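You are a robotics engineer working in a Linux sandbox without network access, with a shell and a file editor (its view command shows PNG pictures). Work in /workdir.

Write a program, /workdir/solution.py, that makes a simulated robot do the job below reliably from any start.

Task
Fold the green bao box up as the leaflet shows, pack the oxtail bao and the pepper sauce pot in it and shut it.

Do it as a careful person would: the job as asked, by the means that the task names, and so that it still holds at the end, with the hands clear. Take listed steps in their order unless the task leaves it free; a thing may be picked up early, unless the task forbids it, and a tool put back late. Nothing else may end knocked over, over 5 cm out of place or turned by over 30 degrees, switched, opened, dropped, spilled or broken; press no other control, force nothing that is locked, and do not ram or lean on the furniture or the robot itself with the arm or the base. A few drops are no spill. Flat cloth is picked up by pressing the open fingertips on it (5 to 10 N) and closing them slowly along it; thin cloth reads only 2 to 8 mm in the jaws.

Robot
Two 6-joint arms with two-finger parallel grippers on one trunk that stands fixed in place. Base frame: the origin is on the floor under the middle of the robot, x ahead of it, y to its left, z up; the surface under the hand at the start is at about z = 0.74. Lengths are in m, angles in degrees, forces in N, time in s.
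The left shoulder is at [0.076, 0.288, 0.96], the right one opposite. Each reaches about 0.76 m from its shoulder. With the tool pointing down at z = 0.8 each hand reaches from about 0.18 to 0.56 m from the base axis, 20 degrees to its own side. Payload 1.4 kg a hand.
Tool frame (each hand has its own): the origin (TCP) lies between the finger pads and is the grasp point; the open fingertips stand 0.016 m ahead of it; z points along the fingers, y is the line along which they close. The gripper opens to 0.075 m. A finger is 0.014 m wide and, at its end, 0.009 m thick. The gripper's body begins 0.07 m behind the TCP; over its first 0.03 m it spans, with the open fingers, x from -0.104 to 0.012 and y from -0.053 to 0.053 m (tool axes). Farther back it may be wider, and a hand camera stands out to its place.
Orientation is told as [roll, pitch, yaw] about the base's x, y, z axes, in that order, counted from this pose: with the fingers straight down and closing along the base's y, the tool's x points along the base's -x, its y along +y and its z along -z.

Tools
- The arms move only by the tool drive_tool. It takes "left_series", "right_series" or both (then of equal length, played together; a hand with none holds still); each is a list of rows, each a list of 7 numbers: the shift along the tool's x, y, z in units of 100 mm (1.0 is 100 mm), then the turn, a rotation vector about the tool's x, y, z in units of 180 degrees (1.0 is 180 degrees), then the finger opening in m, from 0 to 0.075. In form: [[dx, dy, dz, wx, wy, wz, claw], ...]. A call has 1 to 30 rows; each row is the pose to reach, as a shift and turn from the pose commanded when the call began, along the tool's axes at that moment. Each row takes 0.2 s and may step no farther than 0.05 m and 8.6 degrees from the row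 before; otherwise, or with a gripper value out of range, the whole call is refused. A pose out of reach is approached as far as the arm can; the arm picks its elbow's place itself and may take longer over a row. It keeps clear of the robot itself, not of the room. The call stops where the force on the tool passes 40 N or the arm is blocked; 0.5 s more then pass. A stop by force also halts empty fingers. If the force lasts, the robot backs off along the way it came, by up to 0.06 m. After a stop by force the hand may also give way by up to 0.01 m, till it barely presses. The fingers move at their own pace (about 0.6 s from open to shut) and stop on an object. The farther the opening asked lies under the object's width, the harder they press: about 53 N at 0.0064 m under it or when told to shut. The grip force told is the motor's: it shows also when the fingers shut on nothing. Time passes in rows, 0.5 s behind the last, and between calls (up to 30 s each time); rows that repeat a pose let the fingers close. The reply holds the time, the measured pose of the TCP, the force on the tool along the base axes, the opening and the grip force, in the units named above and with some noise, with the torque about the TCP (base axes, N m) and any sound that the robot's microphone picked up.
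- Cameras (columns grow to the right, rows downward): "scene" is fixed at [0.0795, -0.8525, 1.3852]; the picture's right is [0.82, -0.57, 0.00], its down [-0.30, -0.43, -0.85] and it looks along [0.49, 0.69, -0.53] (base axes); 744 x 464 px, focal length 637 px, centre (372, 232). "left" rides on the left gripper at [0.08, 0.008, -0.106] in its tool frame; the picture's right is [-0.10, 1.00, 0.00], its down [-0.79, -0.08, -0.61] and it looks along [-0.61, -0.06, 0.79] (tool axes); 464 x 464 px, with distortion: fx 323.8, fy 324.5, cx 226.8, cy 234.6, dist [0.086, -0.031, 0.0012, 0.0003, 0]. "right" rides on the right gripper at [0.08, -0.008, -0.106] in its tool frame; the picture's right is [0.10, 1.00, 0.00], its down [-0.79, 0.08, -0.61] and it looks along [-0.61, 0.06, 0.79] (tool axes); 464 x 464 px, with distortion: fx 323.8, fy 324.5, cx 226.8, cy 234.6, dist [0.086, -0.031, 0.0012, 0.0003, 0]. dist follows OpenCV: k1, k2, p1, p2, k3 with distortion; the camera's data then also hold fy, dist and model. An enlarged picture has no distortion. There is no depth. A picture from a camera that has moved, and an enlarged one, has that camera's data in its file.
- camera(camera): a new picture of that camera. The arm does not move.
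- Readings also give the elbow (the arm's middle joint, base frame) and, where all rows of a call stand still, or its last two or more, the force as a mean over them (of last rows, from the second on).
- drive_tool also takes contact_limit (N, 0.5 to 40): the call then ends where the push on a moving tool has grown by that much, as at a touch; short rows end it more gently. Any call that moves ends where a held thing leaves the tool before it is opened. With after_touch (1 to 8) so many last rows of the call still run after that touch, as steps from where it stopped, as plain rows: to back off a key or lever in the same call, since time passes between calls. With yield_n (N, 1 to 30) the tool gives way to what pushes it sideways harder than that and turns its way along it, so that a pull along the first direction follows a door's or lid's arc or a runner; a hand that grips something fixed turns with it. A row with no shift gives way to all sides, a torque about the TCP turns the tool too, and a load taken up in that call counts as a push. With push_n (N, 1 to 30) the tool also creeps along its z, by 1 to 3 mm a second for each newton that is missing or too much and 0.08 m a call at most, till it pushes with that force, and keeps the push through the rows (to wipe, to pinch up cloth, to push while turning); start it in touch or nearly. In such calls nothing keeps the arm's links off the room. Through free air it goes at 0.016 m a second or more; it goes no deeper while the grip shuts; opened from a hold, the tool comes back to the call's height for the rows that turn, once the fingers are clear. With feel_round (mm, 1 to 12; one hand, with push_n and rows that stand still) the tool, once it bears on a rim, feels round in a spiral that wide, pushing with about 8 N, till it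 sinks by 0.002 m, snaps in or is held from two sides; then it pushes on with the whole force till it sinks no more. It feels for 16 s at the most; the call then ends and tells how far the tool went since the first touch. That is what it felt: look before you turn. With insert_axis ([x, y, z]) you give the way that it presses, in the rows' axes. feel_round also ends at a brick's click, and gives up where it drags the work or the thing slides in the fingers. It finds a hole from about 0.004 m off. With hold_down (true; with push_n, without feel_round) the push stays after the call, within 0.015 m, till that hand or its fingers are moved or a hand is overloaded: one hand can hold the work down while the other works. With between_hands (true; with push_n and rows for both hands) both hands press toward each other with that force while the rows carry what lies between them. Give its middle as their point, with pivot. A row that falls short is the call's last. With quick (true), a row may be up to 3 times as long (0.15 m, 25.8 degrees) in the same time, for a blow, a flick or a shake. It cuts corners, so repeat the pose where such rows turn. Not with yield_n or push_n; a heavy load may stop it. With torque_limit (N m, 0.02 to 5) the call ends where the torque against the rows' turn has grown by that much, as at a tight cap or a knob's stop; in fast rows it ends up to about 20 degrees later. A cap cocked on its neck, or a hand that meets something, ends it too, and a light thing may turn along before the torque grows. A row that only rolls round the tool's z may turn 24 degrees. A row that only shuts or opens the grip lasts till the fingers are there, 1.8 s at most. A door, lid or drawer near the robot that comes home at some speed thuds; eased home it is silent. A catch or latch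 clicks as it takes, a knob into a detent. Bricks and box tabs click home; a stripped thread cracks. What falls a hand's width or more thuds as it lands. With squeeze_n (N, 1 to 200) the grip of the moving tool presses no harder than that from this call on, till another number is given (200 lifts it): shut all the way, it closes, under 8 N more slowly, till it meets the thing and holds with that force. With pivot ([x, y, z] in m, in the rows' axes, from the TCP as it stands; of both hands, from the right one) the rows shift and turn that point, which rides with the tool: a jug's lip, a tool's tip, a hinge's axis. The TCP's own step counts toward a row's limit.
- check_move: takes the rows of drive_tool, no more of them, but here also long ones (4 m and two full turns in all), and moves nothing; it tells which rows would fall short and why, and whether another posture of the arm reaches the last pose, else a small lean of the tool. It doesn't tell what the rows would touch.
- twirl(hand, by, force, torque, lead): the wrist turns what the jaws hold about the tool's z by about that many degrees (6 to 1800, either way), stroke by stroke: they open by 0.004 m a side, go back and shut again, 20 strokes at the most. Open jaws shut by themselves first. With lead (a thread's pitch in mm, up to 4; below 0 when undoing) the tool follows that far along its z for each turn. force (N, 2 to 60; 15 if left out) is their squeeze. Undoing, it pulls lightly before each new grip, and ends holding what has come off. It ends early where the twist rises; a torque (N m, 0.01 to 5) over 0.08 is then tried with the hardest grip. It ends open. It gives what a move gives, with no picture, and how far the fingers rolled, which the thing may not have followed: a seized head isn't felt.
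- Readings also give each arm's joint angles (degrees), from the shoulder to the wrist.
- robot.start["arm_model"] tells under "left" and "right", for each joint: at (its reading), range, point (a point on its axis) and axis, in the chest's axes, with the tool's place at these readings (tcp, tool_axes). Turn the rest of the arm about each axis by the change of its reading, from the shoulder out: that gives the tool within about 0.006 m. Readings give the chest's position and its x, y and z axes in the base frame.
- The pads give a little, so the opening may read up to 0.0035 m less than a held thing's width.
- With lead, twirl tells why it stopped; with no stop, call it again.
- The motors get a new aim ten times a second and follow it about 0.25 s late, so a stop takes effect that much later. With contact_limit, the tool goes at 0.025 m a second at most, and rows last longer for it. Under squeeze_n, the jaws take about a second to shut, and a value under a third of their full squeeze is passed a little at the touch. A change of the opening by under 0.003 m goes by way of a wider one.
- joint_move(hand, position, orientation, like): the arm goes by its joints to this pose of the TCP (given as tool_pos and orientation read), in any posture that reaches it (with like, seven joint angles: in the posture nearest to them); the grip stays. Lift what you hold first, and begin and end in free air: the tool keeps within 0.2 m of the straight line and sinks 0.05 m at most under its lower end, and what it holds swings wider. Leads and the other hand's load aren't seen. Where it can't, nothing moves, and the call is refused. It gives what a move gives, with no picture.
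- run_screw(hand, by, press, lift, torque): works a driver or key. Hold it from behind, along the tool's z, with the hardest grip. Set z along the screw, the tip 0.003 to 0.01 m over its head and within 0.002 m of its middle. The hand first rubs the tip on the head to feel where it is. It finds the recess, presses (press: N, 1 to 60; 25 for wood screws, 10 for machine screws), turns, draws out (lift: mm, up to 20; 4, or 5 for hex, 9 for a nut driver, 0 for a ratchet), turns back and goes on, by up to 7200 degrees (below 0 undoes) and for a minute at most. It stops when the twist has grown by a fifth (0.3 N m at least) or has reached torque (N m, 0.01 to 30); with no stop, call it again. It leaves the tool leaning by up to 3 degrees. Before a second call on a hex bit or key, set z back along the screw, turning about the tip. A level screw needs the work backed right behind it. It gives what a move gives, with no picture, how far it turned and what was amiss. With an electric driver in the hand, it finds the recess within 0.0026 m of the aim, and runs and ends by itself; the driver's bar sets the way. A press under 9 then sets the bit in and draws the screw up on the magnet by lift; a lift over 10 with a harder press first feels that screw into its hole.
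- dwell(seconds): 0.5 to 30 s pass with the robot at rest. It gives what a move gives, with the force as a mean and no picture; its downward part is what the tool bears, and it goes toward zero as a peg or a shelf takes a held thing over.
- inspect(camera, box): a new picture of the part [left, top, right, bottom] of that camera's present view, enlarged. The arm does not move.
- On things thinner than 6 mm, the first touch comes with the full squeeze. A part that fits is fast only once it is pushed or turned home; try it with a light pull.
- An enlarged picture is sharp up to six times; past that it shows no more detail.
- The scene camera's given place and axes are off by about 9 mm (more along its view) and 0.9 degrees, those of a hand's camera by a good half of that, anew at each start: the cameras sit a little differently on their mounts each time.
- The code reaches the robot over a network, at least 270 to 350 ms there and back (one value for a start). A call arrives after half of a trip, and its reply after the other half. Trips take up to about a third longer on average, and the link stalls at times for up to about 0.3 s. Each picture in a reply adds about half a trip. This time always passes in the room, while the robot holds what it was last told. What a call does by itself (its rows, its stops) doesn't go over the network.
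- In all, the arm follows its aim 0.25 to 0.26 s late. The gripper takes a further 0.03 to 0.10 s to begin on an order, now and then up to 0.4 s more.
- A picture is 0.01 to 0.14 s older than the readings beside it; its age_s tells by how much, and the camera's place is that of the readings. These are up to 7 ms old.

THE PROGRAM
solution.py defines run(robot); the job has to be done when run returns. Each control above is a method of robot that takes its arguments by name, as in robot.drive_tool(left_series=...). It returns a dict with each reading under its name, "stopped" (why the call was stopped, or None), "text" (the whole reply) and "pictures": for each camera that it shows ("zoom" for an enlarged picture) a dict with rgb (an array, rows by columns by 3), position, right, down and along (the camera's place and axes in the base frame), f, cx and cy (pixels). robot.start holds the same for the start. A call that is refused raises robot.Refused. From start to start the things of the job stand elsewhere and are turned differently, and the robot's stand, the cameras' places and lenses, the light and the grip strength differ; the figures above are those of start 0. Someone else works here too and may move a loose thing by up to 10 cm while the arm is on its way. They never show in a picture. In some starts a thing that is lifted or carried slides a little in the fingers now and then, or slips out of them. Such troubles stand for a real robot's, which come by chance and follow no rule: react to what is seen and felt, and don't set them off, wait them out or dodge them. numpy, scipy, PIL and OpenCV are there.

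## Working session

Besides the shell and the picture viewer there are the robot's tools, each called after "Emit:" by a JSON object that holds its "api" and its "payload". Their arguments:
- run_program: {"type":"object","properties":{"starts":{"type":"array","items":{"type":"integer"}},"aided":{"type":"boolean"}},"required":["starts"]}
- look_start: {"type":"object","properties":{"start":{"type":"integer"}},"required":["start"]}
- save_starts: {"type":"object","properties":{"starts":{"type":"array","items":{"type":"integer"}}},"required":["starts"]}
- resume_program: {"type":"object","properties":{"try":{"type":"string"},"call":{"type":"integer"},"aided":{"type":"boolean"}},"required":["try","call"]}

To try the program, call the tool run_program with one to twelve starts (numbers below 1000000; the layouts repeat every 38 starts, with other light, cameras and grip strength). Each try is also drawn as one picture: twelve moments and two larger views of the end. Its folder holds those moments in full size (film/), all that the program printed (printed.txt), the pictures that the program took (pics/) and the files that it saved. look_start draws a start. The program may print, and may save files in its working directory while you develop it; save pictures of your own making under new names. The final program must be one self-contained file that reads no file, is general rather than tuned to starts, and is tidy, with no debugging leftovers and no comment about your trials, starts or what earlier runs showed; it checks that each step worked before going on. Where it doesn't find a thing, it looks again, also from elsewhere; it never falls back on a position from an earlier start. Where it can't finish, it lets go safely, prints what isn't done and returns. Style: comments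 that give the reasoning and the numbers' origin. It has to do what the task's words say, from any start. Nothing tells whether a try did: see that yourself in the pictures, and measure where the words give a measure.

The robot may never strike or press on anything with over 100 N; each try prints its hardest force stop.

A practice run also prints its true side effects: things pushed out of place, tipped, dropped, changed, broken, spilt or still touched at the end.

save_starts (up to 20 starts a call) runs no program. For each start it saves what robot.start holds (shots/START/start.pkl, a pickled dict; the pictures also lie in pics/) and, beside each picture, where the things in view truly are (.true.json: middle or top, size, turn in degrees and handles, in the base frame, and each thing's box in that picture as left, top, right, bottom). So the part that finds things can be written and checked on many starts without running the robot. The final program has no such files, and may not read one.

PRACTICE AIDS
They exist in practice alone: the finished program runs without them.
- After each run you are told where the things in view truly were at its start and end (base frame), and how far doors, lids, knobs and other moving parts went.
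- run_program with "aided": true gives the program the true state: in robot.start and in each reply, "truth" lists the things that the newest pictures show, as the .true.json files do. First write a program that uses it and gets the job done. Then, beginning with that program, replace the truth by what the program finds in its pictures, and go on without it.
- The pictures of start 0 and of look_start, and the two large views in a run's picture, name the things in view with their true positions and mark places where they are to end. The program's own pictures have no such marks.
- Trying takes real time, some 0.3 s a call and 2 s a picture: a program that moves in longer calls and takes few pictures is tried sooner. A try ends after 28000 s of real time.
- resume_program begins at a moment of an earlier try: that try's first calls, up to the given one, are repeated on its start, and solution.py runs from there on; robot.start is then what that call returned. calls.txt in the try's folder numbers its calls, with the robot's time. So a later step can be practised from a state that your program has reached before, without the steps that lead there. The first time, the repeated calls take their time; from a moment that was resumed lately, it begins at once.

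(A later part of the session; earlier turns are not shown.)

```bash
cd /workdir && cat new/j_sides.py new/k_items.py
```

```text
# ---------------------------------------------------------------- side walls

# The inner finger's way with the inner wall, over the ears and down: outward, height, opening, pitch, roll.
ROLL_PATH = [(0.230, 0.050, 0, -20, 25), (0.180, 0.040, 0, -20, 30), (0.151, 0.061, 0, -35, 25),
             (0.127, 0.078, 0.02, -40, 25), (0.098, 0.086, 0.04, -40, 25), (0.071, 0.084, 0.042, -40, 22),
             (0.046, 0.076, 0.044, -40, 15), (0.042, 0.055, 0.044, -40, 8), (0.046, 0.032, 0.040, -40, 3)]
# A wall that has been rolled before keeps its curl and is pushed up by the outer finger instead, while
# the inner one passes over it: the wall's angle, distance from its crease, opening, the hand's lean.
AGAIN_PATH = [(22, 0.13, OPEN, 50), (30, 0.055, OPEN, 55), (50, 0.05, OPEN, 50), (70, 0.05, OPEN, 40),
              (90, 0.05, 0.052, 32)]


def rolling(rig, arm, *keys):
    return [touch(rig, arm, [0.008, arm.sign * y, z], [0, -arm.sign, 0], (0, pitch, roll),
                  width=width, finger=-arm.sign) for y, z, width, pitch, roll in keys]


def behind_outer(rig, arm, angle, radius, width, lean):
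    name = arm.side + " outer"
    point = apply(panel_frames({name: angle})[name], [0.008, arm.sign * (0.0907 + radius), -CARD / 2])
    R = rx(-arm.sign * lean) @ hand_axes(arm, 0, -40, 0)
    return Aim(rig.box @ pose(R, point - R @ [0, arm.sign * width / 2, TIP]), width)


def over_ears(rig, arm, z, width, force=0, x=0.012):
    """The aim that has the fingers astride both ears of a side, or its finished wall."""
    return Aim(rig.box @ hand_at(arm, (x, arm.sign * 0.0886, z), (0, -37, 0)), width, -force * UP, (HALF, 0, TIP))


def leave_ears(rig, arm):
    rig.move({arm: [over_ears(rig, arm, *key) for key in (
        (0.012, 0.012), (0.025, 0.05), (0.025, 0.05), (0.08, 0.05, 0, -0.005), (0.12, 0.05, 0, -0.03))]},
        squeeze_n=FULL)


def raise_side(rig, arm):
    """Bend the inner wall up, pinch it, and stand the flap upright once, while the ears can still give way."""
    names = [arm.side + part for part in (" outer", " top", " inner")]
    first, top, inner = (rig.folds[name] for name in names)
    if first + top + inner < 20:
        hook(rig, arm, np.array([0, arm.sign * 0.160, 0]), (0, arm.sign, 0), 0.0674, 75, (0, -5, -6), 4)
        rig.folds.update(zip(names, (0, 7, 26)))
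        return rig.move({arm: rolling(rig, arm, (0.24, 0.09, 0.0, -20, 25))})

    def aim(outer, grip=None, out=0.052):
        bent = min(inner + 5, max(103, first + top + inner + 5) - outer - top)      # keeps off the other hand
        frame = panel_frames(dict(zip(names, (outer, top, bent))))[names[2]]
        twist = np.interp(outer + top + inner, (30, 90), (-10, -36))                # and off the lid
        return Aim(rig.box @ frame @ pose(hand_axes(arm, twist, 0, 90), (-0.01, arm.sign * (0.1625 + out), 0)), grip)

    rig.settle({arm: [aim(first + 10, 0.03, 0.12), aim(first, 0.024, 0.095)]}, squeeze_n=FULL)
    rig.move({arm: aim(first)}, step=0.012)
    rig.move({arm: aim(first, 0.0)}, hold=5, squeeze_n=35)
    check_pinch(arm)
    rig.move({arm: [aim(angle) for angle in steps(first, 88)]}, step=0.015, hold=4)
    rig.move({arm: [aim(angle) for angle in steps(88, 50, 15)]})
    rig.move({arm: [aim(50, 0.03)] * 4 + [aim(50, out=0.1)]}, squeeze_n=FULL)
    rig.folds[names[0]] = 38


def erect_back(rig, arm, holder):
    """Push the back wall upright while the holder shuts on its ears, which locks both walls.

    The inner wall can't close over the ears of a wall that leans out by more than 6 degrees, and
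    catches on the lid's wing if it leans in.
    """
    def aim(angle, y=0.088, force=0):
        return press(rig, arm, {"back": angle}, "lid", (0.156, arm.sign * y), (-6, 0, 68), push=(-force, 0, 0))

    first = min(rig.folds["back"], 70) - 12
    rig.settle({arm: [aim(80, 0.19), aim(first, 0.17)]})
    rig.move({arm: [aim(first)] + [aim(angle, force=1) for angle in steps(first, 86)]}, hold=1)
    rig.move({holder: over_ears(rig, holder, 0.005, 0.0, 15)}, hold=3)
    rig.folds["back"] = 87
    rig.move({arm: [aim(72), aim(72, 0.18)]})


def roll_side(rig, arm):
    """Roll the inner wall over the ears and down into the box."""
    if rig.folds[arm.side + " top"] + rig.folds[arm.side + " inner"] < 70:
        start, path = rolling(rig, arm, *ROLL_PATH[:2]), rolling(rig, arm, *ROLL_PATH[2:])
    else:
        aims = [behind_outer(rig, arm, *key) for key in AGAIN_PATH]
        start, path = aims[:2], aims[2:] + rolling(rig, arm, *ROLL_PATH[-2:])
    rig.settle({arm: start})
    rig.move({arm: path}, step=0.012, hold=1)
    if gap(arm.pose, path[-1].target)[0] > 0.02:
        raise Stopped("the side wall is stuck")


def lock_side(rig, arm):
    """Shut the fingers lightly on both walls, and press their top with the palm till both tabs click.

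    The palm reaches the top only at a pitch near -48 degrees: steeper, the fingertips meet the floor,
    flatter, the camera meets the table. So the hand rocks about that pitch as it presses harder.
    """
    def astride(width, z, force=0, y=0.092, pitch=-48, x=0.035):
        tip = (x, arm.sign * (y - max(width, 0.007) / 2), z)
        return Aim(rig.box @ hand_at(arm, tip, (0, pitch, 0)), width, -force * UP, (0, 0, -0.078))

    rig.move({arm: astride(0.040, 0.025, 0, 0.100, -40, 0.008)}, step=0.01)
    rig.move({arm: astride(0.024, 0.025, 0, 0.092, -40, 0.008)}, hold=2)
    rig.move({arm: astride(0.024, 0.016, 0, 0.1005)}, step=0.01, hold=1)
    for squeeze in (6, 20):        # the tabs may scrape over the floor on their way to the slots
        rig.move({arm: astride(0.0, 0.016)}, hold=9, squeeze_n=squeeze)
        if arm.width < 0.0085:
            break
    if not 0.004 < arm.width < 0.0085:       # both walls with the ears between them read 6.3 mm
        raise Stopped("the side wall does not close")
    rig.clicks = 0
    for force, pitch in ((20, -48), (27, -48), (28, -51), (28, -45), (32, -48), (36, -48)):
        if rig.clicks < 2 and arm.force < 33:
            rig.move({arm: astride(0.0, 0.012, force, pitch=pitch)}, step=0.008, hold=3, squeeze_n=6)
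    if rig.clicks:
        rig.locked.add(arm.side)
    rig.move({arm: [astride(0.0, 0.014, 3), astride(0.03, 0.022, 0, 0.1035)]}, step=0.01, hold=2, squeeze_n=FULL)
    rig.folds.update({arm.side + part: 90 for part in (" outer", " top", " inner")})
    rig.move({arm: [over_ears(rig, arm, *key) for key in (
        (0.03, 0.04), (0.08, 0.05, 0, -0.005), (0.12, 0.05, 0, -0.03))]})


def go_astride(rig, arm):
    rig.settle({arm: [over_ears(rig, arm, 0.12, 0.06, 0, -0.03), over_ears(rig, arm, 0.08, 0.06, 0, -0.005)]})
    rig.move({arm: over_ears(rig, arm, 0.025, 0.06)}, step=0.015)


def fold_side(rig, arm):
    """One side wall, while the other hand stands on the floor astride the ears of the other side."""
    holder, outer = rig.other(arm), arm.side + " outer"
    go_astride(rig, holder)
    rig.move({holder: over_ears(rig, holder, 0.015, 0.014)}, step=0.015, hold=2)
    rig.move({holder: [over_ears(rig, holder, 0.003, 0.014), over_ears(rig, holder, 0.005, 0.014, 15)]},
             step=0.01, hold=1)
    see(rig)
    for _ in range(3):
        if rig.folds[outer] < 28:
            raise_side(rig, arm)
            home(rig, arm)
            see(rig)
    if rig.folds[outer] >= 28:
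        if holder.side in rig.locked:       # that side holds the back wall upright
            rig.move({holder: over_ears(rig, holder, 0.005, 0.0, 15)}, hold=3)
        else:
            erect_back(rig, arm, holder)
            home(rig, arm)
        see(rig)
        if rig.folds[outer] > 80:           # the tabs sit in their slots, though not yet home
            go_astride(rig, arm)
        else:
            roll_side(rig, arm)
        lock_side(rig, arm)
        home(rig, arm)
    leave_ears(rig, holder)
# ---------------------------------------------------------------- the bao and the pot

class Item:
    """A thing to be packed. It is known by the oval at its top: half axes, height and the tint inside."""

    def __init__(self, name, arm, width, half_axes, height, tint, sure, parking, berth):
        self.name, self.arm, self.width = name, arm, width
        self.half_axes, self.height, self.tint = half_axes, height, np.array(tint, np.float32)
        self.round = half_axes[0] == half_axes[1]
        self.sure = sure                          # a share of the oval that nothing else on the table reaches
        self.parking = np.r_[parking, TABLE]      # clear of all that card and hands sweep
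        self.berth = np.r_[berth, 0]              # its place in the box
        self.place = None


def things_to_pack(rig):
    """The bao is known by its upper bun, the pot by the red disc on its lid."""
    return [Item("bao", rig.left, 0.053, (0.039, 0.023), 0.032, (0.7, 0.3, -1), 0.49, (0.40, 0.50), (-0.004, 0.031)),
            Item("sauce pot", rig.right, 0.050, (0.018, 0.018), 0.033, (1, -0.5, -0.5), 0.75,
                 (0.37, -0.41), (-0.004, -0.046))]


def sight(view, item, middle, reach):
    place, share = find_item(view, item, np.array(middle[:2]) - reach, np.array(middle[:2]) + reach)
    item.place = place if share > item.sure else None
    return item.place is not None


def look_for(rig, item, from_afar):
    """Find an item on its hand's side of the table: with the scene camera, else with the hand's."""
    arm = item.arm
    middle, reach = (0.43, arm.sign * 0.27), np.array([0.34, 0.36])
    if from_afar and sight(rig.look_down(), item, middle, reach):
        return
    for y, yaw in ((0.36, 0), (0.3, -60), (0.16, 0), (0.36, 110)):
        rig.swing({arm: lookout(arm, y, yaw)})
        if sight(rig.look(arm), item, middle, reach):
            return
    raise Stopped(f"the {item.name} was not found")


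def over(item, point, angles, height, grip=None):
    height += 0.03 * abs(np.sin(np.radians(angles[2])))       # a rolled hand has one finger lower
    return Aim(hand_at(item.arm, np.r_[point[:2], TABLE + height], angles), grip)


def eyeing(item, point, angles, height):
    """Drawn back along its fingers to a height, the hand has all of the item in its picture."""
    T = over(item, point, angles, 0.03).target
    return pose(None, T[:3, 2] / T[2, 2] * (height - 0.03)) @ T


def grasp_angles(rig, item, goal, ends):
    """The hand's angles at the item and at its goal: across the item, in reach, and leaning little.

    `ends` are the yaws that it may have at the goal, each with a roll if that matters there.
    """
    arm, point = item.arm, item.place[:3, 3]
    across = range(-90, 91, 30) if item.round else (-arm.sign * heading(item.place)) % 180 - np.array([0, 180])
    options = [((yaw, pitch, roll), (last, pitch, last_roll or roll)) for yaw in across for last, last_roll in ends
               for pitch in range(-42, 31, 12) for roll in (0, -12, 12, 24)]
    options.sort(key=lambda o: abs(o[0][1] + 18) + 2 * abs(o[0][2]) + 0.1 * abs(o[0][0] - o[1][0]))
    for start, end in options:
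        poses = [eyeing(item, point, start, 0.12)] + [
            over(item, *key).target for key in ((point, start, 0.01), (goal, end, 0.1), (goal, end, 0.01))]
        if all(arm.margin(T) > 6 for T in poses) and rig.reaches(arm, poses):
            return start, end
    raise Failure(f"the {item.name} is out of reach")


def pick_up(rig, item, goal, ends):
    """Close in on an item until two looks agree, and lift it a little; gives the hand's angles at the goal."""
    arm = item.arm
    for height in (0.12, 0.08, 0.08, 0.08):
        point, (start, end) = item.place[:3, 3], grasp_angles(rig, item, goal, ends)
        rig.swing({arm: eyeing(item, point, start, height)})
        if not sight(rig.look(arm), item, point, 0.15):
            raise Stopped("the item is no longer there")
        if height < 0.1 and np.linalg.norm(item.place[:3, 3] - point) < 0.008:
            break
    point = item.place[:3, 3]
    rig.move({arm: [over(item, point, start, 0.06), over(item, point, start, 0.010)]}, step=0.015, hold=1)
    rig.move({arm: over(item, point, start, 0.010, 0.0)}, hold=6, squeeze_n=10)      # both are soft and light
    if abs(arm.width - item.width) > 0.009:
        raise Stopped("the fingers missed the item")
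    rig.move({arm: over(item, point, start, 0.028)}, step=0.012, carrying=True)
    return end


def put_down(rig, item, point, angles, width, height=0.010):
    arm = item.arm
    if arm.width < item.width - 0.012:
        raise Stopped("the item has slipped out")
    rig.move({arm: over(item, point, angles, height)}, step=0.012, hold=1, carrying=True)
    rig.move({arm: over(item, point, angles, height, width)}, hold=3, squeeze_n=FULL)
    rig.move({arm: over(item, point, angles, 0.11)})


def park(rig, item):
    """Carry an item, just over the table, out of the way of the folding."""
    arm = item.arm
    for number in range(6):
        try:
            look_for(rig, item, number % 2 == 0)
            if np.linalg.norm(item.place[:3, 3] - item.parking) > 0.025:
                angles = pick_up(rig, item, item.parking, [(60, None), (30, None), (0, None)])
                rig.move({arm: over(item, item.parking, angles, 0.028)}, step=0.02, carrying=True)
                put_down(rig, item, item.parking, angles, OPEN)
                rig.move({arm: eyeing(item, item.parking, angles, 0.11)}, hold=1)
                if not sight(rig.look(arm), item, item.parking, 0.06):
                    raise Stopped("the item is not where it was put")
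            return home(rig, arm)
        except Stopped:
            retreat(rig)
    raise Failure(f"the {item.name} could not be moved out of the way")


def is_packed(rig, item):
    """Look into the box from the item's side."""
    arm, berth = item.arm, apply(rig.box, item.berth)
    rig.settle({arm: over(item, berth, (90 - arm.sign * heading(rig.box), -5, -8), 0.14, OPEN)})
    there = sight(rig.look(arm), item, rig.box[:3, 3], 0.13)
    home(rig, arm)
    return there and (np.abs(apply(inv(rig.box), item.place[:3, 3])[:2]) < (0.04, 0.068)).all()


def pack(rig, item):
    """Carry an item low up to the box, then over the side wall and down; the wrist leans off the lid."""
    arm = item.arm
    for number in range(6):
        try:
            if item.place is None:
                look_for(rig, item, number % 2 == 1)
            berth, edge = apply(rig.box, [item.berth, (-0.012, arm.sign * 0.2, 0)])
            angles = pick_up(rig, item, berth, [(90 - arm.sign * heading(rig.box), -8)])
            rig.move({arm: [over(item, edge, angles, 0.028), over(item, edge, angles, 0.098)]},
                     step=0.025, carrying=True)
            rig.settle({arm: over(item, berth, angles, 0.098)}, step=0.025, carrying=True)
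            put_down(rig, item, berth, angles, item.width + 0.010, 0.012)
        except Stopped:
            retreat(rig)
        if is_packed(rig, item):
            return
        item.place = None
        see(rig)
    raise Failure(f"the {item.name} is not packed")
```

```bash
cd /workdir && cat new/l_lid.py new/m_run.py dev/spy.py mk.py ed.py sum.sh
```

```text
# ---------------------------------------------------------------- the lid

def on_tuck(rig, arm, lid, tuck, slant, grip=None, deep=0.030, y=0.060):
    """The aim that has the tuck between the fingers, from the side and slanted toward its crease."""
    frame = panel_frames({"back": rig.folds["back"], "lid": lid, "tuck": tuck})["tuck"]
    along = -np.array([np.sin(np.radians(slant)), arm.sign * np.cos(np.radians(slant)), 0])
    across = -arm.sign * UP
    R = np.array([np.cross(across, along), across, along]).T
    return Aim(rig.box @ frame @ pose(R, (0.2324 + deep, arm.sign * y, 0)), grip)


def fold_wing(rig, arm):
    """As a front ear: one finger sweeps the wing in, and closing the hand takes it on toward the lid."""
    name = arm.side + " wing"

    def aim(angle):
        point = (0.179, arm.sign * (0.0825 + np.interp(angle, (40, 90), (0.044, 0.036))))
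        width = np.interp(angle, (30, 75, 110, 145, 163, 172), (0.0, 0.058, 0.054, 0.029, 0.012, 0.005))
        return press(rig, arm, {**rig.folds, name: angle}, name, point, (90, -72, 0), 0.5,
                     width=width, finger=-arm.sign)

    rig.settle({arm: [moved(rig, arm, aim(-22), -0.02, 0.07, 0.02), moved(rig, arm, aim(-22), 0, 0.05, 0)]},
               squeeze_n=FULL)
    rig.move({arm: aim(-22)})
    for first, last in ((-22, 100), (100, 165)):
        rig.move({arm: [aim(angle) for angle in steps(first, last, 12)]}, hold=4)
    rig.move({arm: [aim(angle) for angle in steps(165, 70, 15)] + [moved(rig, arm, aim(70), 0, 0.05, 0)]})
    rig.folds[name] = 90


WING_IN = 85       # a wing that stands out farther lands on the side wall
TUCK_BENT = 33


def fold_lid_flaps(rig, arm):
    """The other hand pinches the tuck and bends it, and so holds the lid while this one folds its wing."""
    holder, lid, tuck = rig.other(arm), rig.folds["lid"], rig.folds["tuck"]
    slant = 3 if tuck < TUCK_BENT else 15
    rig.settle({holder: [on_tuck(rig, holder, lid, tuck, slant + 30, 0.04, 0.06, 0.15),
                         on_tuck(rig, holder, lid, tuck, slant + 20, 0.04, 0.05, 0.105)]}, squeeze_n=FULL)
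    rig.move({holder: on_tuck(rig, holder, lid, tuck, slant)}, step=0.015, hold=1)
    rig.move({holder: on_tuck(rig, holder, lid, tuck, slant, 0.0)}, hold=5, squeeze_n=35)
    check_pinch(holder)
    if tuck < TUCK_BENT:       # to about half of the right angle; shutting the lid does the rest
        keys = [(0, 25), (0, 50), (-1, 70), (-2, 85), (-3, 98), (-3, 98), (-1, 70), (0, 46)]
        rig.move({holder: [on_tuck(rig, holder, lid + more, angle, slant) for more, angle in keys if angle > tuck]},
                 step=0.012, hold=1)
        tuck = rig.folds["tuck"] = 44
    leave = [on_tuck(rig, holder, lid, tuck, slant + more, 0.045, *spot) for more, *spot in (
        [0], [0], [0], [15, 0.045, 0.105], [25, 0.05, 0.15])]
    see(rig)
    for _ in range(2):
        if rig.folds[arm.side + " wing"] < WING_IN:
            fold_wing(rig, arm)
            home(rig, arm)
            see(rig)
    rig.move({holder: leave}, squeeze_n=FULL)


# Lid, tuck, and the front finger's distance from the tuck's crease. The tuck is squeezed well past the
# right angle, so that its edge comes down inside the front wall.
ROOF_KEYS = [(0, 60, 0.032), (0, 80, 0.032), (4, 100, 0.032), (18, 118, 0.032), (38, 125, 0.032),
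             (54, 125, 0.032), (66, 119, 0.032), (74, 110, 0.029), (82, 100, 0.024)]
ROOF_Y = 0.058      # leaves 3 cm between the grippers' bodies


def shut_lid(rig):
    """Take lid and tuck like a roof between the fingers, lower them together, and press the lid home.

    The box slides under 1 N. So the fingertips follow the card's own arcs, and two hands keep it square.
    """
    back, first_lid, first_tuck = (rig.folds[name] for name in ("back", "lid", "tuck"))

    def roof(arm, lid, tuck, deep=0.032):
        frames = panel_frames({"back": back, "lid": lid, "tuck": tuck})
        R = hand_axes(arm, 90, -42, 0, np.clip(lid + tuck / 2 - 90, 8, 30))       # along the roof's bisector
        across = R[:, 1] * np.sign(R[0, 1])
        clear = CARD / 2 + THICK * max(-across @ frames["tuck"][:3, 2], 0)       # for the finger's outer corner
        front = apply(frames["tuck"], [0.2324 + deep, arm.sign * ROOF_Y, -clear])
        inward = frames["lid"][:3, 2]
        width = (apply(frames["lid"], [0.2, 0, -CARD / 2]) - front) @ inward / min(across @ inward, -0.05)
        width = np.clip(width + np.interp(lid + tuck, (60, 104, 136), (0.02, 0.01, 0)), 0.02, OPEN)
        return Aim(rig.box @ pose(R, front + across * width / 2 - R @ [HALF, 0, TIP]), width,
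                   -np.interp(lid, (0, 40), (0, 0.4)) * UP)

    def on_lid(arm, lid, lean, force=0):
        return press(rig, arm, {"back": back, "lid": lid}, "lid", (0.203, arm.sign * ROOF_Y), (90, -42, 0, lean),
                     width=0.07, finger=arm.sign, push=-force * UP)

    def both(path, **options):
        rig.move({arm: path(arm) for arm in rig.arms}, **options)

    above = {arm: roof(arm, first_lid - 3, first_tuck - 10) for arm in rig.arms}
    rig.settle({arm: [moved(rig, arm, aim, -0.01, 0.12, 0.05), moved(rig, arm, aim, 0, 0, 0.04)]
                for arm, aim in above.items()}, squeeze_n=FULL)
    both(lambda arm: [above[arm], roof(arm, first_lid, first_tuck + 5)], step=0.01)
    for lid, tuck, deep in ROOF_KEYS:
        if tuck > first_tuck + 5 or lid > first_lid + 10:
            both(lambda arm: roof(arm, max(lid, first_lid), tuck, deep), step=0.01, hold=2)
    both(lambda arm: on_lid(arm, 82, 25, 1), step=0.01, hold=2)
    both(lambda arm: [on_lid(arm, 88, 12, 1), on_lid(arm, 96, -5, 2)], step=0.008, hold=2)
    rig.folds.update(lid=93, tuck=86)
    both(lambda arm: [on_lid(arm, 92, -5), moved(rig, arm, on_lid(arm, 88, 0), 0, 0, 0.06)])
# ---------------------------------------------------------------- the job

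def prepare(rig, items):
    """Calibrate roughly, clear the table, lay the blank ready, and calibrate again where the work is."""
    surveys = survey(rig)
    for item in items:
        park(rig, item)
    home(rig)
    see(rig)
    rig.place = BACK_PLACE
    bring_to_place(rig)
    survey(rig, surveys)
    home(rig)


def fold_back_wall(rig, items):
    see(rig)
    repeat(rig, "the back wall could not be lifted",
           lambda: rig.folds["back"] > 35 and rig.folds["left wing"] < 8, raise_back, tries=6)
    repeat(rig, "the back wall does not stand", lambda: rig.folds["back"] > 77, overfold_back)


def fold_front_wall(rig, items):
    rig.place = MAIN_PLACE
    bring_to_place(rig)
    repeat(rig, "the front wall does not stand", lambda: rig.folds["front"] > 78, overfold_front, tries=6)


def fold_all_ears(rig, items):
    for arm in (rig.right, rig.left):
        repeat(rig, f"the {arm.side} ears are not in",
               lambda: min(rig.folds[f"{arm.side} {wall} ear"] for wall in ("back", "front")) >= EAR_IN,
               fold_ears, arm, tries=3)


def fold_sides(rig, items):
    for arm in rig.arms:
        repeat(rig, f"the {arm.side} side wall is not locked",
               lambda: arm.side in rig.locked and rig.folds[arm.side + " outer"] > 80, fold_side, arm)


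def pack_items(rig, items):
    for item in items:
        bring_to_place(rig, 2)
        pack(rig, item)
        see(rig)


def fold_wings(rig, items):
    for arm in rig.arms:
        repeat(rig, f"the lid's {arm.side} wing is not in",
               lambda: rig.folds[arm.side + " wing"] >= WING_IN and rig.folds["tuck"] >= TUCK_BENT,
               fold_lid_flaps, arm, tries=3)


def close_box(rig, items):
    repeat(rig, "the lid does not stay shut", lambda: rig.folds["back"] + rig.folds["lid"] > 172, shut_lid)


STAGES = [("get ready", prepare), ("fold the back wall up", fold_back_wall),
          ("fold the front wall up", fold_front_wall), ("fold the ears in", fold_all_ears),
          ("fold and lock the side walls", fold_sides), ("pack the bao and the pot", pack_items),
          ("fold the lid's wings and tuck", fold_wings), ("shut the lid", close_box)]


def run(robot):
    rig = Rig(robot)
    items = things_to_pack(rig)
    for number, (_, stage) in enumerate(STAGES):
        try:
            stage(rig, items)
        except (Failure, robot.Refused) as failure:
            print(f"Stopped: {failure}. Not done: {'; '.join(name for name, _ in STAGES[number:])}.")
            try:
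                retreat(rig)
            except (Failure, robot.Refused):
                print("The hands could not be drawn clear.")
            return
    print("The box is folded, packed and shut.")
import pickle, time, sys, os, glob
_LOG, _SUM = open('log.txt', 'w'), open('sum.txt', 'w')
_T0 = time.time()
def _fmt(a): return ' '.join(str(np.round(x, 4).tolist() if isinstance(x, np.ndarray) else round(float(x), 3) if isinstance(x, (float, np.floating)) else x) for x in a)
def L(*a): print(_fmt(a), file=_LOG, flush=True)
def S(*a): L('==', *a); print('#%d' % _SPY[0].n, _fmt(a), file=_SUM, flush=True)
_SPY = [None]; USE_TRUTH = set(); KEEP = True
def _name(n):
    n = n.replace('green bao box', '').strip(); n = {'front wall': 'front', 'back wall': 'back'}.get(n, n)
    for a, b in ((' outer wall', ' outer'), (' inner wall', ' inner'), (' wall top', ' top'), (' lid wing', ' wing')): n = n.replace(a, b)
    return 'tuck' if 'tuck' in n else n
def _truth(r): return {_name(t['name']): t for t in r.get('truth', [])}
_REF = {'': ('centre', (0, 0)), 'front': ('pivot', (-56, 0)), 'back': ('pivot', (56, 0)), 'left outer': ('pivot', (0, 90.7)), 'right outer': ('pivot', (0, -90.7))}
def _true_box(t):
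    A = np.array([p for n, (k, p) in _REF.items() if n in t]) / 1000; B = np.array([t[n][k][:2] for n, (k, p) in _REF.items() if n in t])
    if len(A) < 3: return lying(*t['']['centre'][:2], t['']['yaw'] + 90) if '' in t else None
    a, b = A - A.mean(0), B - B.mean(0); h = np.degrees(np.arctan2((a[:, 0] * b[:, 1] - a[:, 1] * b[:, 0]).sum(), (a * b).sum()))
    return lying(*(B.mean(0) - rz(h)[:2, :2] @ A.mean(0)), h)
def short(n): return ''.join(w[0] for w in n.split()) if n not in ('lid', 'tuck', 'back', 'front') else n
def angles(f, old=None): return ' '.join('%s=%.0f' % (short(n), f[n]) for n in CREASES if n in f and abs(f[n] - (old or {}).get(n, 0)) > 1.9)
def xyh(T): return '(%.0f,%.0f,%.1f)' % (T[0, 3] * 1000, T[1, 3] * 1000, heading(T))
_STD = set(['stopped', 'stops so far', 'text', 'time', 'chest position', 'chest axes', 'truth', 'pictures'] + [s + k for s in ('left', 'right') for k in ('_tool_pos', '_orientation', '_force', '_mean force', '_wrist_torque', '_grip_width', '_finger_force', '_joint angles', '_elbow', " joints allow a turn about the tool's z of")])
def _where():
    f = sys._getframe(2); out = []
    while f:
        if f.f_code.co_name not in ('play', 'move', 'settle', 'swing', 'call', '<module>', 'run', 'attempt', 'repeat', '<lambda>', 'wrapped'): out.append('%s:%d' % (f.f_code.co_name, f.f_lineno))
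        f = f.f_back
    return out[0]
class Spy:
    def __init__(self, robot):
        self.r = robot; self.start = robot.start; self.Refused = robot.Refused; self.n = 0; self.known = {}; self.when = {}; self.rig = None
        self.step = ''; self.gauge = np.eye(4); self.shown = {}; self.tb = None; self.shown_box = np.eye(4); self.time = 0; self.spots = {}; self.take(robot.start); _SPY[0] = self
    def take(self, r):
        t = _truth(r); self.known.update(t); self.when.update({n: self.n for n in t}); self.time = r.get('time', self.time)
        b = _true_box(t)
        if b is not None: self.tb = b
        for n, th in t.items():
            if n in ('oxtail bao', 'pepper sauce pot'):
                now = np.r_[th['centre'], th['tilt'] / 1000]
                if n not in self.spots or np.abs(now - self.spots[n]).max() > 0.006: L('      ', n, th['centre'], th['yaw'], th['tilt']); self.spots[n] = now
    def folds(self): return {n: t['now'] for n, t in self.known.items() if 'now' in t and n in CREASES}
    def __getattr__(self, name):
        def call(**kw):
            r = getattr(self.r, name)(**kw); self.n += 1; self.take(r)
            extra = {k: v for k, v in r.items() if k not in _STD}
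            if name == 'check_move': L('#%d' % self.n, 'check', r['text'][:150])
            if name == 'drive_tool':
                out = []
                for a in self.rig.arms:
                    if a.side + '_series' in kw:
                        a.update(r); B = self.gauge @ self.tb if self.tb is not None else self.rig.box if self.rig.box is not None else np.eye(4)
                        out += [a.side[0].upper(), np.round(apply(inv(B) @ a.pose, [0, 0, TIP]) * 1000).astype(int), 'F', np.round(B[:3, :3].T @ r[a.side + '_force']).astype(int), 'w%.1f' % (a.width * 1000)]
                f = self.folds(); out.append(angles(f, self.shown)); self.shown.update({n: v for n, v in f.items() if abs(v - self.shown.get(n, 0)) > 1.9})
                if self.tb is not None and (np.array(gap(self.tb, self.shown_box)) > (0.0015, 0.8)).any(): out.append('box' + xyh(self.tb)); self.shown_box = self.tb
                if '' in _truth(r) and self.known['']['tilt'] > 1: out.append('TILT %d' % self.known['']['tilt'])
                L('#%d' % self.n, _where(), *out)
                if extra or r['stopped']: S('   ', _where(), r['stopped'], str(extra)[:200])
            return r
        return call
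def png(name, view): cv2.imwrite('s_%03d_%s.png' % (_SPY[0].n, name), np.clip(view.rgb, 0, 255).astype(np.uint8)[..., ::-1])
_View = View.__init__
def _init(self, picture, camera, hulls=(), play=0.005): _View(self, picture, camera, hulls, play); self.raw = (picture, hulls)
View.__init__ = _init
def packed(v):
    p = dict(v.raw[0]); p['rgb'] = cv2.imencode('.png', np.ascontiguousarray(p['rgb']))[1]
    return p, v.camera, v.raw[1], v.play
_track = track
def track(views, box, seen, expected):
    spy = _SPY[0]; aided = spy.tb is not None
    d = dict(views=[packed(v) for v in views], box=box, seen=dict(seen), expected=dict(expected), step=getattr(spy, 'step', ''))
    if aided:
        fresh = {n: t for n, t in spy.known.items() if spy.when[n] > spy.n - len(views)}; tb = _true_box(fresh)
        tb = spy.gauge @ (spy.tb if tb is None else tb); tf = {**expected, **spy.folds()}
        d.update(true_box=tb, true_folds=tf, fresh=list(fresh))
    t0 = time.process_time(); got = _track(views, box, seen, expected); t0 = time.process_time() - t0; d['got'] = got
    if KEEP: pickle.dump(d, open('see_%03d.pkl' % spy.n, 'wb'))
    if 'box' in USE_TRUTH: got = tb, tf, 1.0
    note = ''
    if aided and 'box' not in USE_TRUTH:
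        e = gap(got[0], tb); bad = ' '.join('%s:%.0f' % (short(n), tf[n]) for n in CREASES if n in fresh and abs(tf[n] - got[1][n]) > 3.5)
        note = '| err %.1f %.1f' % (e[0] * 1000, e[1]) + (' TRUE ' + bad if bad else '')
    S('  see', xyh(got[0]), angles(got[1], seen), 'q%.0f' % (got[2] * 100), note, *(['%.0fs' % t0] if t0 > 6 else []))
    return got
_find_item = find_item
def find_item(view, item, low, high):
    spy = _SPY[0]; got = _find_item(view, item, low, high); name = 'oxtail bao' if item.name == 'bao' else 'pepper sauce pot'; true = None
    if spy.when.get(name) == spy.n: t = spy.known[name]; true = spy.gauge @ pose(rz(t['yaw']), t['centre'][:2] + [TABLE])
    if KEEP: pickle.dump(dict(view=packed(view), item=item.name, low=low, high=high, true=true, z=spy.known.get(name, {}).get('centre')), open('item_%03d.pkl' % spy.n, 'wb'))
    (S if true is None or got[1] < item.sure + 0.05 or gap(true, got[0])[0] > 0.009 else L)('  item', item.name, xyh(got[0]), got[1], 'true', xyh(true) if true is not None else None)
    if 'items' in USE_TRUTH: return (true, 1.0) if true is not None else (got[0], 0.0)
    return got
_survey = survey
def survey(rig, earlier=()):
    r = _survey(rig, earlier); spy = _SPY[0]
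    if spy.tb is not None: spy.gauge = rig.box @ inv(spy.tb)
    S('survey', len(r[-1][1]), xyh(rig.box), 'true', xyh(spy.tb) if spy.tb is not None else '', 'scene fix', np.round(gap(rig.scene_fix @ rig.box, rig.box), 3))
    return r
_find_blank = find_blank
def find_blank(view, turns):
    r = _find_blank(view, turns); (S if r[1] < 0.8 else L)('   find_blank', xyh(r[0]), r[1]); return r
_ls = least_squares
def least_squares(f, x0, **kw):
    r = _ls(f, x0, **kw)
    if len(x0) > 50:
        e = r.fun[len(x0):]; L('   calib n', len(e), 'rms', np.sqrt(np.mean(e ** 2)), 'max', np.abs(e).max(), 'prior', np.abs(r.fun[:len(x0)]).max(), 'nfev', r.nfev)
        if len(e) > 100 and kw['loss'] == 'cauchy': S('   calib med', np.median(np.abs(e)) * 1.48, 'over 6:', int((np.abs(e) > 6).sum()), 'max', np.abs(e).max(), 'prior', np.abs(r.fun[:len(x0)]).max())
    return r
_fit_camera = fit_camera
def fit_camera(view, box):
    c = view.camera; n = _fit_camera(view, box); L('   fit_camera', n, np.round(gap(c, view.camera), 3)); return n
def checkpoint(rig):
    spy = _SPY[0]
    pickle.dump(dict(arms=[a.__dict__ for a in rig.arms], rig={k: getattr(rig, k) for k in ('scene_fix', 'scene_play', 'box', 'place', 'folds', 'seen', 'locked')}, n=spy.n, time=spy.time, gauge=spy.gauge, known=spy.known, stage=spy.stage, items=[i.place for i in spy.items]), open('state_%03d.pkl' % spy.n, 'wb'))
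_attempt = attempt
def attempt(rig, step, *arguments):
    spy = _SPY[0]; checkpoint(rig); spy.step = step.__name__ + ' ' + ' '.join(a.side for a in arguments if hasattr(a, 'side')); S(spy.step, 't=%.0f real=%.0f' % (spy.time, time.time() - _T0))
    _attempt(rig, step, *arguments)
_retreat = retreat
def retreat(rig, tries=3):
    S('  RETREAT', repr(sys.exc_info()[1])[:120]); _retreat(rig, tries)
_repeat = repeat; MAX_TRIES = 9
def repeat(rig, what, done, step, *arguments, tries=4): _repeat(rig, what, done, step, *arguments, tries=min(tries, MAX_TRIES))
def begin(robot):
    spy = Spy(robot)
    if robot.start.get('time', 0) > 0:
        folder = '/workdir/runs/' + open('/workdir/dev/resume.txt').read().split()[0]
        d = min((pickle.load(open(f, 'rb')) for f in glob.glob(folder + '/state_*.pkl')), key=lambda d: abs(d['time'] - robot.start['time']))
        spy.start = pickle.load(open(folder + '/start.pkl', 'rb')); rig = Rig(spy); spy.n = d['n']; spy.gauge = d['gauge']; spy.known = {**d['known'], **spy.known}; spy.when = dict.fromkeys(spy.known, 0)
        rig.__dict__.update(d['rig']); spy.items = things_to_pack(rig); spy.stage = d['stage']
        for i, p in zip(spy.items, d['items']): i.place = p
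        for a, own in zip(rig.arms, d['arms']):
            a.__dict__.update(own); old = a.read; a.update(robot.start)
            if gap(old, a.read)[0] > 0.004: a.command = a.read @ inv(old) @ a.command; a.lost = True
        spy.rig = rig; S('resumed', d['n'], d['time'], robot.start['time']); see(rig)
    else:
        spy.rig = rig = Rig(spy); spy.items = things_to_pack(rig); spy.stage = 0
    pickle.dump({k: v for k, v in spy.start.items()}, open('start.pkl', 'wb'))
    return spy, rig
LAST_STAGE = 99
def run(robot):
    spy, rig = begin(robot)
    try:
        for spy.stage in range(spy.stage, min(len(STAGES), LAST_STAGE + 1)):
            checkpoint(rig); S('STAGE', STAGES[spy.stage][0]); STAGES[spy.stage][1](rig, spy.items)
        S('DONE', 't=%.0f real=%.0f cpu=%.0f' % (spy.time, time.time() - _T0, time.process_time()))
    except (Failure, robot.Refused) as e:
        S('FAILED', repr(e), 't=%.0f real=%.0f' % (spy.time, time.time() - _T0))
        try: retreat(rig)
        except Failure as e: S('retreat failed', e)
    except Exception:
        import traceback; S('CRASH', ' | '.join('%s:%d' % (f.name, f.lineno) for f in traceback.extract_tb(sys.exc_info()[2])), repr(sys.exc_info()[1]))
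"""mk.py [dev extra.py ...]: new/?_*.py (+ dev files) -> solution.py"""
import sys, glob
parts=[open(f).read().strip() for f in sorted(glob.glob('/workdir/new/?_*.py'))]+[open(f'/workdir/dev/{n}.py').read().strip() for n in sys.argv[1:]]
src='\n\n\n'.join(parts)+'\n'
compile(src,'solution.py','exec'); open('/workdir/solution.py','w').write(src); print(src.count('\n'),'lines')
def sub(f,a,b):
    import glob
    f=glob.glob('/workdir/new/'+f+'_*.py')[0] if len(f)==1 else '/workdir/'+f
    s=open(f).read(); assert s.count(a)==1,(f,a,s.count(a)); open(f,'w').write(s.replace(a,b))
def between(f,a,b,new):
    import glob
    f=glob.glob('/workdir/new/'+f+'_*.py')[0] if len(f)==1 else '/workdir/'+f
    s=open(f).read(); i=s.index(a); j=s.index(b,i+1) if b else len(s); open(f,'w').write(s[:i]+new+s[j:])
#!/bin/bash
# sum.sh [run number] [grep -v pattern]: the summaries of a batch
cd /workdir; N=${1:-$(ls runs | tail -1 | cut -d_ -f1)}
for R in runs/${N}_*; do echo "#### $R"; grep -v "${2:-^$}" $R/sum.txt | cut -c1-${W:-170}; done
```

```bash
cd /workdir && ls runs | tail -12; for s in 1 4 6 9; do echo "### $s"; grep -n "lock_side\|roll_side\|erect_back" runs/081_start$s/log.txt | cut -c1-170; done
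```

```text
078_start17
078_start2
078_start7
079_start2
080_start14
080_start16
080_start3
080_start5
081_start1
081_start4
081_start6
081_start9
### 1
329:#320 erect_back:1425 L [130, 172, 67] F [-6, -2, 1] w0.3 
330:#321 erect_back:1426 L [66, 87, 95] F [-2, 0, 0] w0.3 back=92 lid=2 lbe=88 lw=-0
331:#322 erect_back:1427 R [4, -90, 2] F [-2, -3, 16] w1.3 lw=-3 box(408,15,6.2)
332:#323 erect_back:1429 L [100, 181, 86] F [2, 1, -1] w0.3 lw=-8
335:#327 roll_side:1439 L [8, 186, 34] F [0, 0, 0] w0.3 
336:#328 roll_side:1440 L [14, 70, 40] F [0, 1, 2] w38.6 lo=90 lt=68 li=67 box(410,14,5.1)
337:#329 lock_side:1455 L [13, 73, 33] F [2, -1, 0] w39.7 li=74
338:#330 lock_side:1456 L [10, 77, 30] F [0, 1, 1] w23.7 li=90
339:#331 lock_side:1457 L [30, 85, 17] F [0, -1, 0] w23.7 li=101
340:#332 lock_side:1459 L [32, 87, 16] F [0, 0, 2] w5.8 li=113
341:#333 lock_side:1467 L [31, 90, 10] F [0, 1, 19] w5.8 lt=70 li=110
342:#334 lock_side:1467 L [30, 92, 8] F [-1, 1, 22] w5.8 
343:#335 lock_side:1467 L [29, 93, 6] F [1, 3, 27] w6.3 lt=73 li=107
344:#336 lock_side:1467 L [28, 91, 4] F [-1, 2, 20] w6.3 
345:#337 lock_side:1467 L [26, 94, 2] F [2, -1, 25] w6.3 
346:#338 lock_side:1467 L [25, 94, 0] F [3, 0, 28] w6.3 
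347:#339 lock_side:1470 L [32, 84, 22] F [1, 0, -1] w29.7 lt=64 li=102
348:#340 lock_side:1472 L [-32, 87, 122] F [0, 0, -1] w49.5 lo=51 lt=44 li=66
359:#353 erect_back:1425 L [116, 172, 77] F [-1, -1, 0] w0.1 
360:#354 erect_back:1426 L [68, 87, 97] F [2, 1, 0] w0.1 back=92 lbe=89 lw=-1
361:#355 erect_back:1427 R [5, -89, 2] F [-1, 0, 15] w1.3 lw=-3
362:#356 erect_back:1429 L [97, 185, 87] F [-2, -1, 0] w0.1 lw=-8
365:#360 roll_side:1439 L [8, 117, 58] F [-1, 0, 0] w75.0 
366:#361 roll_side:1440 L [18, 72, 54] F [-3, 3, 9] w41.1 lfe=95 lo=86 lt=6 li=114 rbe=90 box(413,14,3.8)
387:#384 erect_back:1425 L [115, 173, 77] F [-2, 0, 1] w0.0 
388:#385 erect_back:1426 L [67, 88, 95] F [0, 0, -1] w0.0 back=92 lbe=89 lw=-0
389:#386 erect_back:1427 R [6, -90, 2] F [0, 1, 15] w1.0 
390:#387 erect_back:1429 L [96, 184, 86] F [1, 1, 0] w0.0 lw=-8
393:#391 roll_side:1439 L [8, 116, 57] F [-1, 1, 2] w75.2 
394:#392 roll_side:1440 L [19, 72, 46] F [-1, 1, 3] w40.2 lo=87 lt=18 li=112 rbe=90
395:#393 lock_side:1455 L [21, 72, 42] F [0, -1, 3] w40.1 li=117
396:#394 lock_side:1456 L [14, 77, 34] F [0, 1, 2] w24.4 lo=90 lt=41 li=114
397:#395 lock_side:1457 L [32, 86, 16] F [0, -1, 1] w24.4 lt=50 li=120
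398:#396 lock_side:1459 L [32, 87, 16] F [-1, -1, 0] w6.0 lt=54 li=126
399:#397 lock_side:1467 L [32, 90, 10] F [-2, 1, 18] w6.1 lt=58 li=122
400:#398 lock_side:1467 L [29, 93, 7] F [-2, 0, 23] w6.2 lt=67 li=113
401:#399 lock_side:1467 L [29, 93, 6] F [0, 2, 28] w6.3 lt=72 li=108
402:#400 lock_side:1467 L [28, 92, 4] F [-1, 1, 21] w6.3 
403:#401 lock_side:1467 L [26, 93, 2] F [2, -1, 26] w6.3 lt=74 li=106
404:#402 lock_side:1467 L [26, 95, 0] F [1, 0, 29] w6.4 
405:#403 lock_side:1470 L [34, 86, 23] F [-1, 0, 0] w29.7 lt=61
406:#404 lock_side:1472 L [-32, 89, 120] F [-1, 1, -2] w49.4 lo=51 lt=40 li=72
417:#417 erect_back:1425 L [115, 173, 77] F [-2, -1, 0] w0.0 
418:#418 erect_back:1426 L [67, 88, 97] F [2, 0, -1] w0.0 back=92 lid=1 lbe=89 lw=-1
419:#419 erect_back:1427 R [5, -89, 2] F [0, -1, 13] w1.0 lw=-4 box(399,0,1.9)
420:#420 erect_back:1429 L [97, 184, 87] F [-5, -1, 1] w0.0 lw=-8
423:#424 roll_side:1439 L [8, 116, 58] F [-1, 1, 2] w74.6 
424:#425 roll_side:1440 L [24, 74, 61] F [-3, 3, 8] w40.5 lfe=99 lo=85 lt=7 li=106 rbe=90 box(402,-2,-0.3)
### 4
320:#310 erect_back:1425 L [126, 175, 69] F [-1, -1, 0] w0.0 
321:#311 erect_back:1426 L [63, 89, 97] F [3, 0, 0] w0.0 back=91 lw=2
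322:#312 erect_back:1427 R [14, -87, 9] F [0, 0, -1] w5.0 lw=-3 rbe=89 box(414,3,5.2)
323:==     erect_back:1427 stopped in row 2 (right hand): the force on the tool passed its limit at 40 N (the readings are from after the stop); the commanded pose is now
346:#337 erect_back:1425 L [116, 173, 79] F [-4, -2, 1] w0.2 
347:#338 erect_back:1426 L [65, 89, 97] F [2, 0, -1] w0.2 back=91
348:#339 erect_back:1427 R [8, -88, 4] F [-1, -1, 16] w1.1 rfe=90 rbe=90
349:#340 erect_back:1429 L [95, 186, 87] F [-5, -3, 1] w0.2 
352:#344 roll_side:1439 L [6, 186, 35] F [-1, 0, 0] w0.0 lo=32
353:#345 roll_side:1440 L [12, 72, 35] F [-1, 2, 1] w40.0 lfe=89 lbe=90 lo=88 lt=23 li=117
354:#346 lock_side:1455 L [11, 75, 30] F [0, 1, 3] w40.0 li=123
355:#347 lock_side:1456 L [10, 79, 28] F [1, -1, 2] w23.8 lo=90 li=136
356:#348 lock_side:1457 L [32, 82, 19] F [-1, -1, 1] w23.9 lt=26
357:#349 lock_side:1459 L [32, 89, 17] F [-1, 0, 1] w5.8 lt=54 li=126
358:#350 lock_side:1467 L [29, 90, 9] F [-1, -2, 18] w5.9 lt=63 li=117
359:#351 lock_side:1467 L [26, 91, 4] F [-1, -1, 22] w6.2 lt=88 li=93
360:#352 lock_side:1467 L [27, 90, 6] F [2, -3, 26] w6.2 
361:==     lock_side:1467 None {'heard': 'click, click'}
362:#353 lock_side:1470 L [34, 88, 23] F [1, 0, 0] w29.4 
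363:#354 lock_side:1472 L [-30, 87, 123] F [3, -2, 0] w50.7 
394:#390 roll_side:1439 R [7, -189, 34] F [-1, -1, 0] w0.0 ro=34
395:#391 roll_side:1440 R [14, -72, 37] F [0, 0, 1] w39.8 rbe=90 ro=89 rt=91 ri=46
396:#392 lock_side:1455 R [12, -74, 31] F [-1, -1, 0] w39.8 rt=93 ri=51
397:#393 lock_side:1456 R [12, -79, 30] F [-1, -1, 2] w24.5 rfe=92 ri=66
398:#394 lock_side:1457 R [33, -85, 16] F [-2, 0, 2] w23.6 rfe=90 ri=74
399:#395 lock_side:1459 R [33, -90, 16] F [-1, 1, 2] w6.3 rt=79 ri=102
400:#396 lock_side:1467 R [30, -89, 8] F [-1, 1, 19] w6.3 rt=89 ri=92
401:==     lock_side:1467 None {'heard': 'click, click'}
402:#397 lock_side:1470 R [35, -90, 22] F [0, -1, -1] w29.7 
403:#398 lock_side:1472 R [-31, -89, 121] F [3, 2, -1] w50.6 
### 6
340:#333 erect_back:1425 L [127, 174, 68] F [-4, -1, 1] w0.0 
341:#334 erect_back:1426 L [67, 89, 97] F [5, 0, -3] w0.0 back=91 lw=2
342:#335 erect_back:1427 R [8, -89, 2] F [-3, -2, 14] w1.3 lw=-1 rfe=89 rbe=89
343:#336 erect_back:1429 L [96, 186, 88] F [-5, -2, 1] w0.0 lw=-3
346:#340 roll_side:1439 L [8, 187, 36] F [-2, 0, 1] w0.0 
347:#341 roll_side:1440 L [14, 72, 35] F [-1, 0, 1] w40.2 lbe=90 lo=88 lt=22 li=117
348:#342 lock_side:1455 L [13, 76, 30] F [-2, 3, 2] w40.2 li=125
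349:#343 lock_side:1456 L [13, 79, 29] F [0, 0, 1] w24.3 lfe=90 lo=90 li=136
350:#344 lock_side:1457 L [33, 82, 17] F [-1, -2, 2] w24.2 lt=25
351:#345 lock_side:1459 L [33, 89, 16] F [0, 0, 1] w5.8 lt=54 li=125
352:#346 lock_side:1467 L [30, 89, 8] F [-2, 0, 19] w5.9 lt=56 li=123
353:#347 lock_side:1467 L [27, 90, 3] F [-1, -2, 22] w6.2 lt=86 li=95
354:#348 lock_side:1467 L [27, 88, 4] F [2, -2, 25] w6.2 lt=88 li=93
355:==     lock_side:1467 None {'heard': 'click, click'}
356:#349 lock_side:1470 L [38, 87, 23] F [0, -1, -1] w29.2 
357:#350 lock_side:1472 L [-28, 89, 123] F [1, -1, 0] w49.6 
388:#386 roll_side:1439 R [7, -189, 34] F [0, 0, 1] w0.0 ro=35
389:#387 roll_side:1440 R [13, -70, 38] F [0, -1, 2] w40.1 ro=90 rt=96 ri=37
390:#388 lock_side:1455 R [12, -73, 33] F [-1, -2, 1] w39.8 ri=43
391:#389 lock_side:1456 R [12, -79, 30] F [1, 0, 2] w24.1 ri=59
392:#390 lock_side:1457 R [31, -83, 14] F [0, 1, 2] w24.1 ri=67
393:#391 lock_side:1459 R [31, -82, 15] F [-1, 0, 0] w19.5 rt=94 ri=73
394:#392 lock_side:1459 R [31, -89, 15] F [-2, 0, 0] w6.1 rt=75 ri=105
395:#393 lock_side:1467 R [29, -90, 7] F [-2, -1, 19] w6.4 rt=88 ri=92
396:==     lock_side:1467 None {'heard': 'click, click'}
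397:#394 lock_side:1470 R [33, -87, 22] F [0, 0, -1] w29.5 
398:#395 lock_side:1472 R [-35, -87, 118] F [2, 2, -1] w49.5 
### 9
378:#377 erect_back:1425 L [131, 177, 61] F [-6, -2, 0] w0.2 
379:#378 erect_back:1426 L [68, 93, 96] F [1, 1, -1] w0.2 back=88 lw=7
380:#379 erect_back:1427 R [9, -89, 3] F [-2, -2, 16] w1.3 lw=2 rbe=88 box(407,-5,-2.2)
381:#380 erect_back:1429 L [100, 186, 87] F [-5, -2, 2] w0.2 lw=-3 rw=22
384:#384 roll_side:1439 L [9, 193, 35] F [1, 1, 1] w0.3 
385:#385 roll_side:1440 L [15, 72, 38] F [-2, 2, 3] w40.7 lfe=90 lbe=89 lo=89 lt=97 li=40
386:#386 lock_side:1455 L [14, 76, 32] F [-1, 0, 2] w40.7 li=48
387:#387 lock_side:1456 L [15, 80, 31] F [1, -2, 0] w23.1 li=62
388:#388 lock_side:1457 L [34, 83, 18] F [-1, -1, 1] w23.9 li=69
389:#389 lock_side:1459 L [34, 82, 18] F [0, -1, 2] w18.8 lt=94 li=73
390:#390 lock_side:1459 L [34, 88, 19] F [-1, -3, 1] w6.1 lt=72 li=108 box(408,-4,-2.9)
391:#391 lock_side:1467 L [30, 87, 12] F [-4, -1, 20] w6.0 lt=83 li=97
392:#392 lock_side:1467 L [27, 88, 7] F [-5, -1, 25] w6.0 lt=90 li=91
393:==     lock_side:1467 None {'heard': 'click, click'}
394:#393 lock_side:1470 L [34, 92, 23] F [0, 0, 0] w30.0 
395:#394 lock_side:1472 L [-32, 89, 120] F [4, -2, -1] w50.1 
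426:#430 roll_side:1439 R [8, -187, 36] F [0, -1, 1] w0.1 ro=33
427:#431 roll_side:1440 R [8, -73, 39] F [-1, -1, 2] w40.4 rbe=89 ro=89 rt=95 ri=37 rw=137 box(419,-3,3.5)
428:#432 lock_side:1455 R [6, -76, 34] F [-2, -2, 3] w40.4 ri=46
429:#433 lock_side:1456 R [6, -81, 33] F [0, 0, 1] w24.5 ri=60 rw=133
430:#434 lock_side:1457 R [23, -86, 18] F [-1, 2, 1] w24.5 back=85 ri=72 rw=135
431:#435 lock_side:1459 R [24, -84, 18] F [-2, 1, 2] w17.0 rt=89 ri=79 rw=133
432:#436 lock_side:1459 R [24, -89, 18] F [-2, 1, 3] w6.0 rt=74 ri=107 rw=124
433:#437 lock_side:1467 R [21, -91, 7] F [-2, -1, 18] w6.7 rt=89 ri=91
434:==     lock_side:1467 None {'heard': 'click, click'}
435:#438 lock_side:1470 R [25, -96, 21] F [0, 0, -2] w29.8 rw=133
436:#439 lock_side:1472 R [-39, -93, 121] F [2, 1, -1] w49.6 rw=79
```

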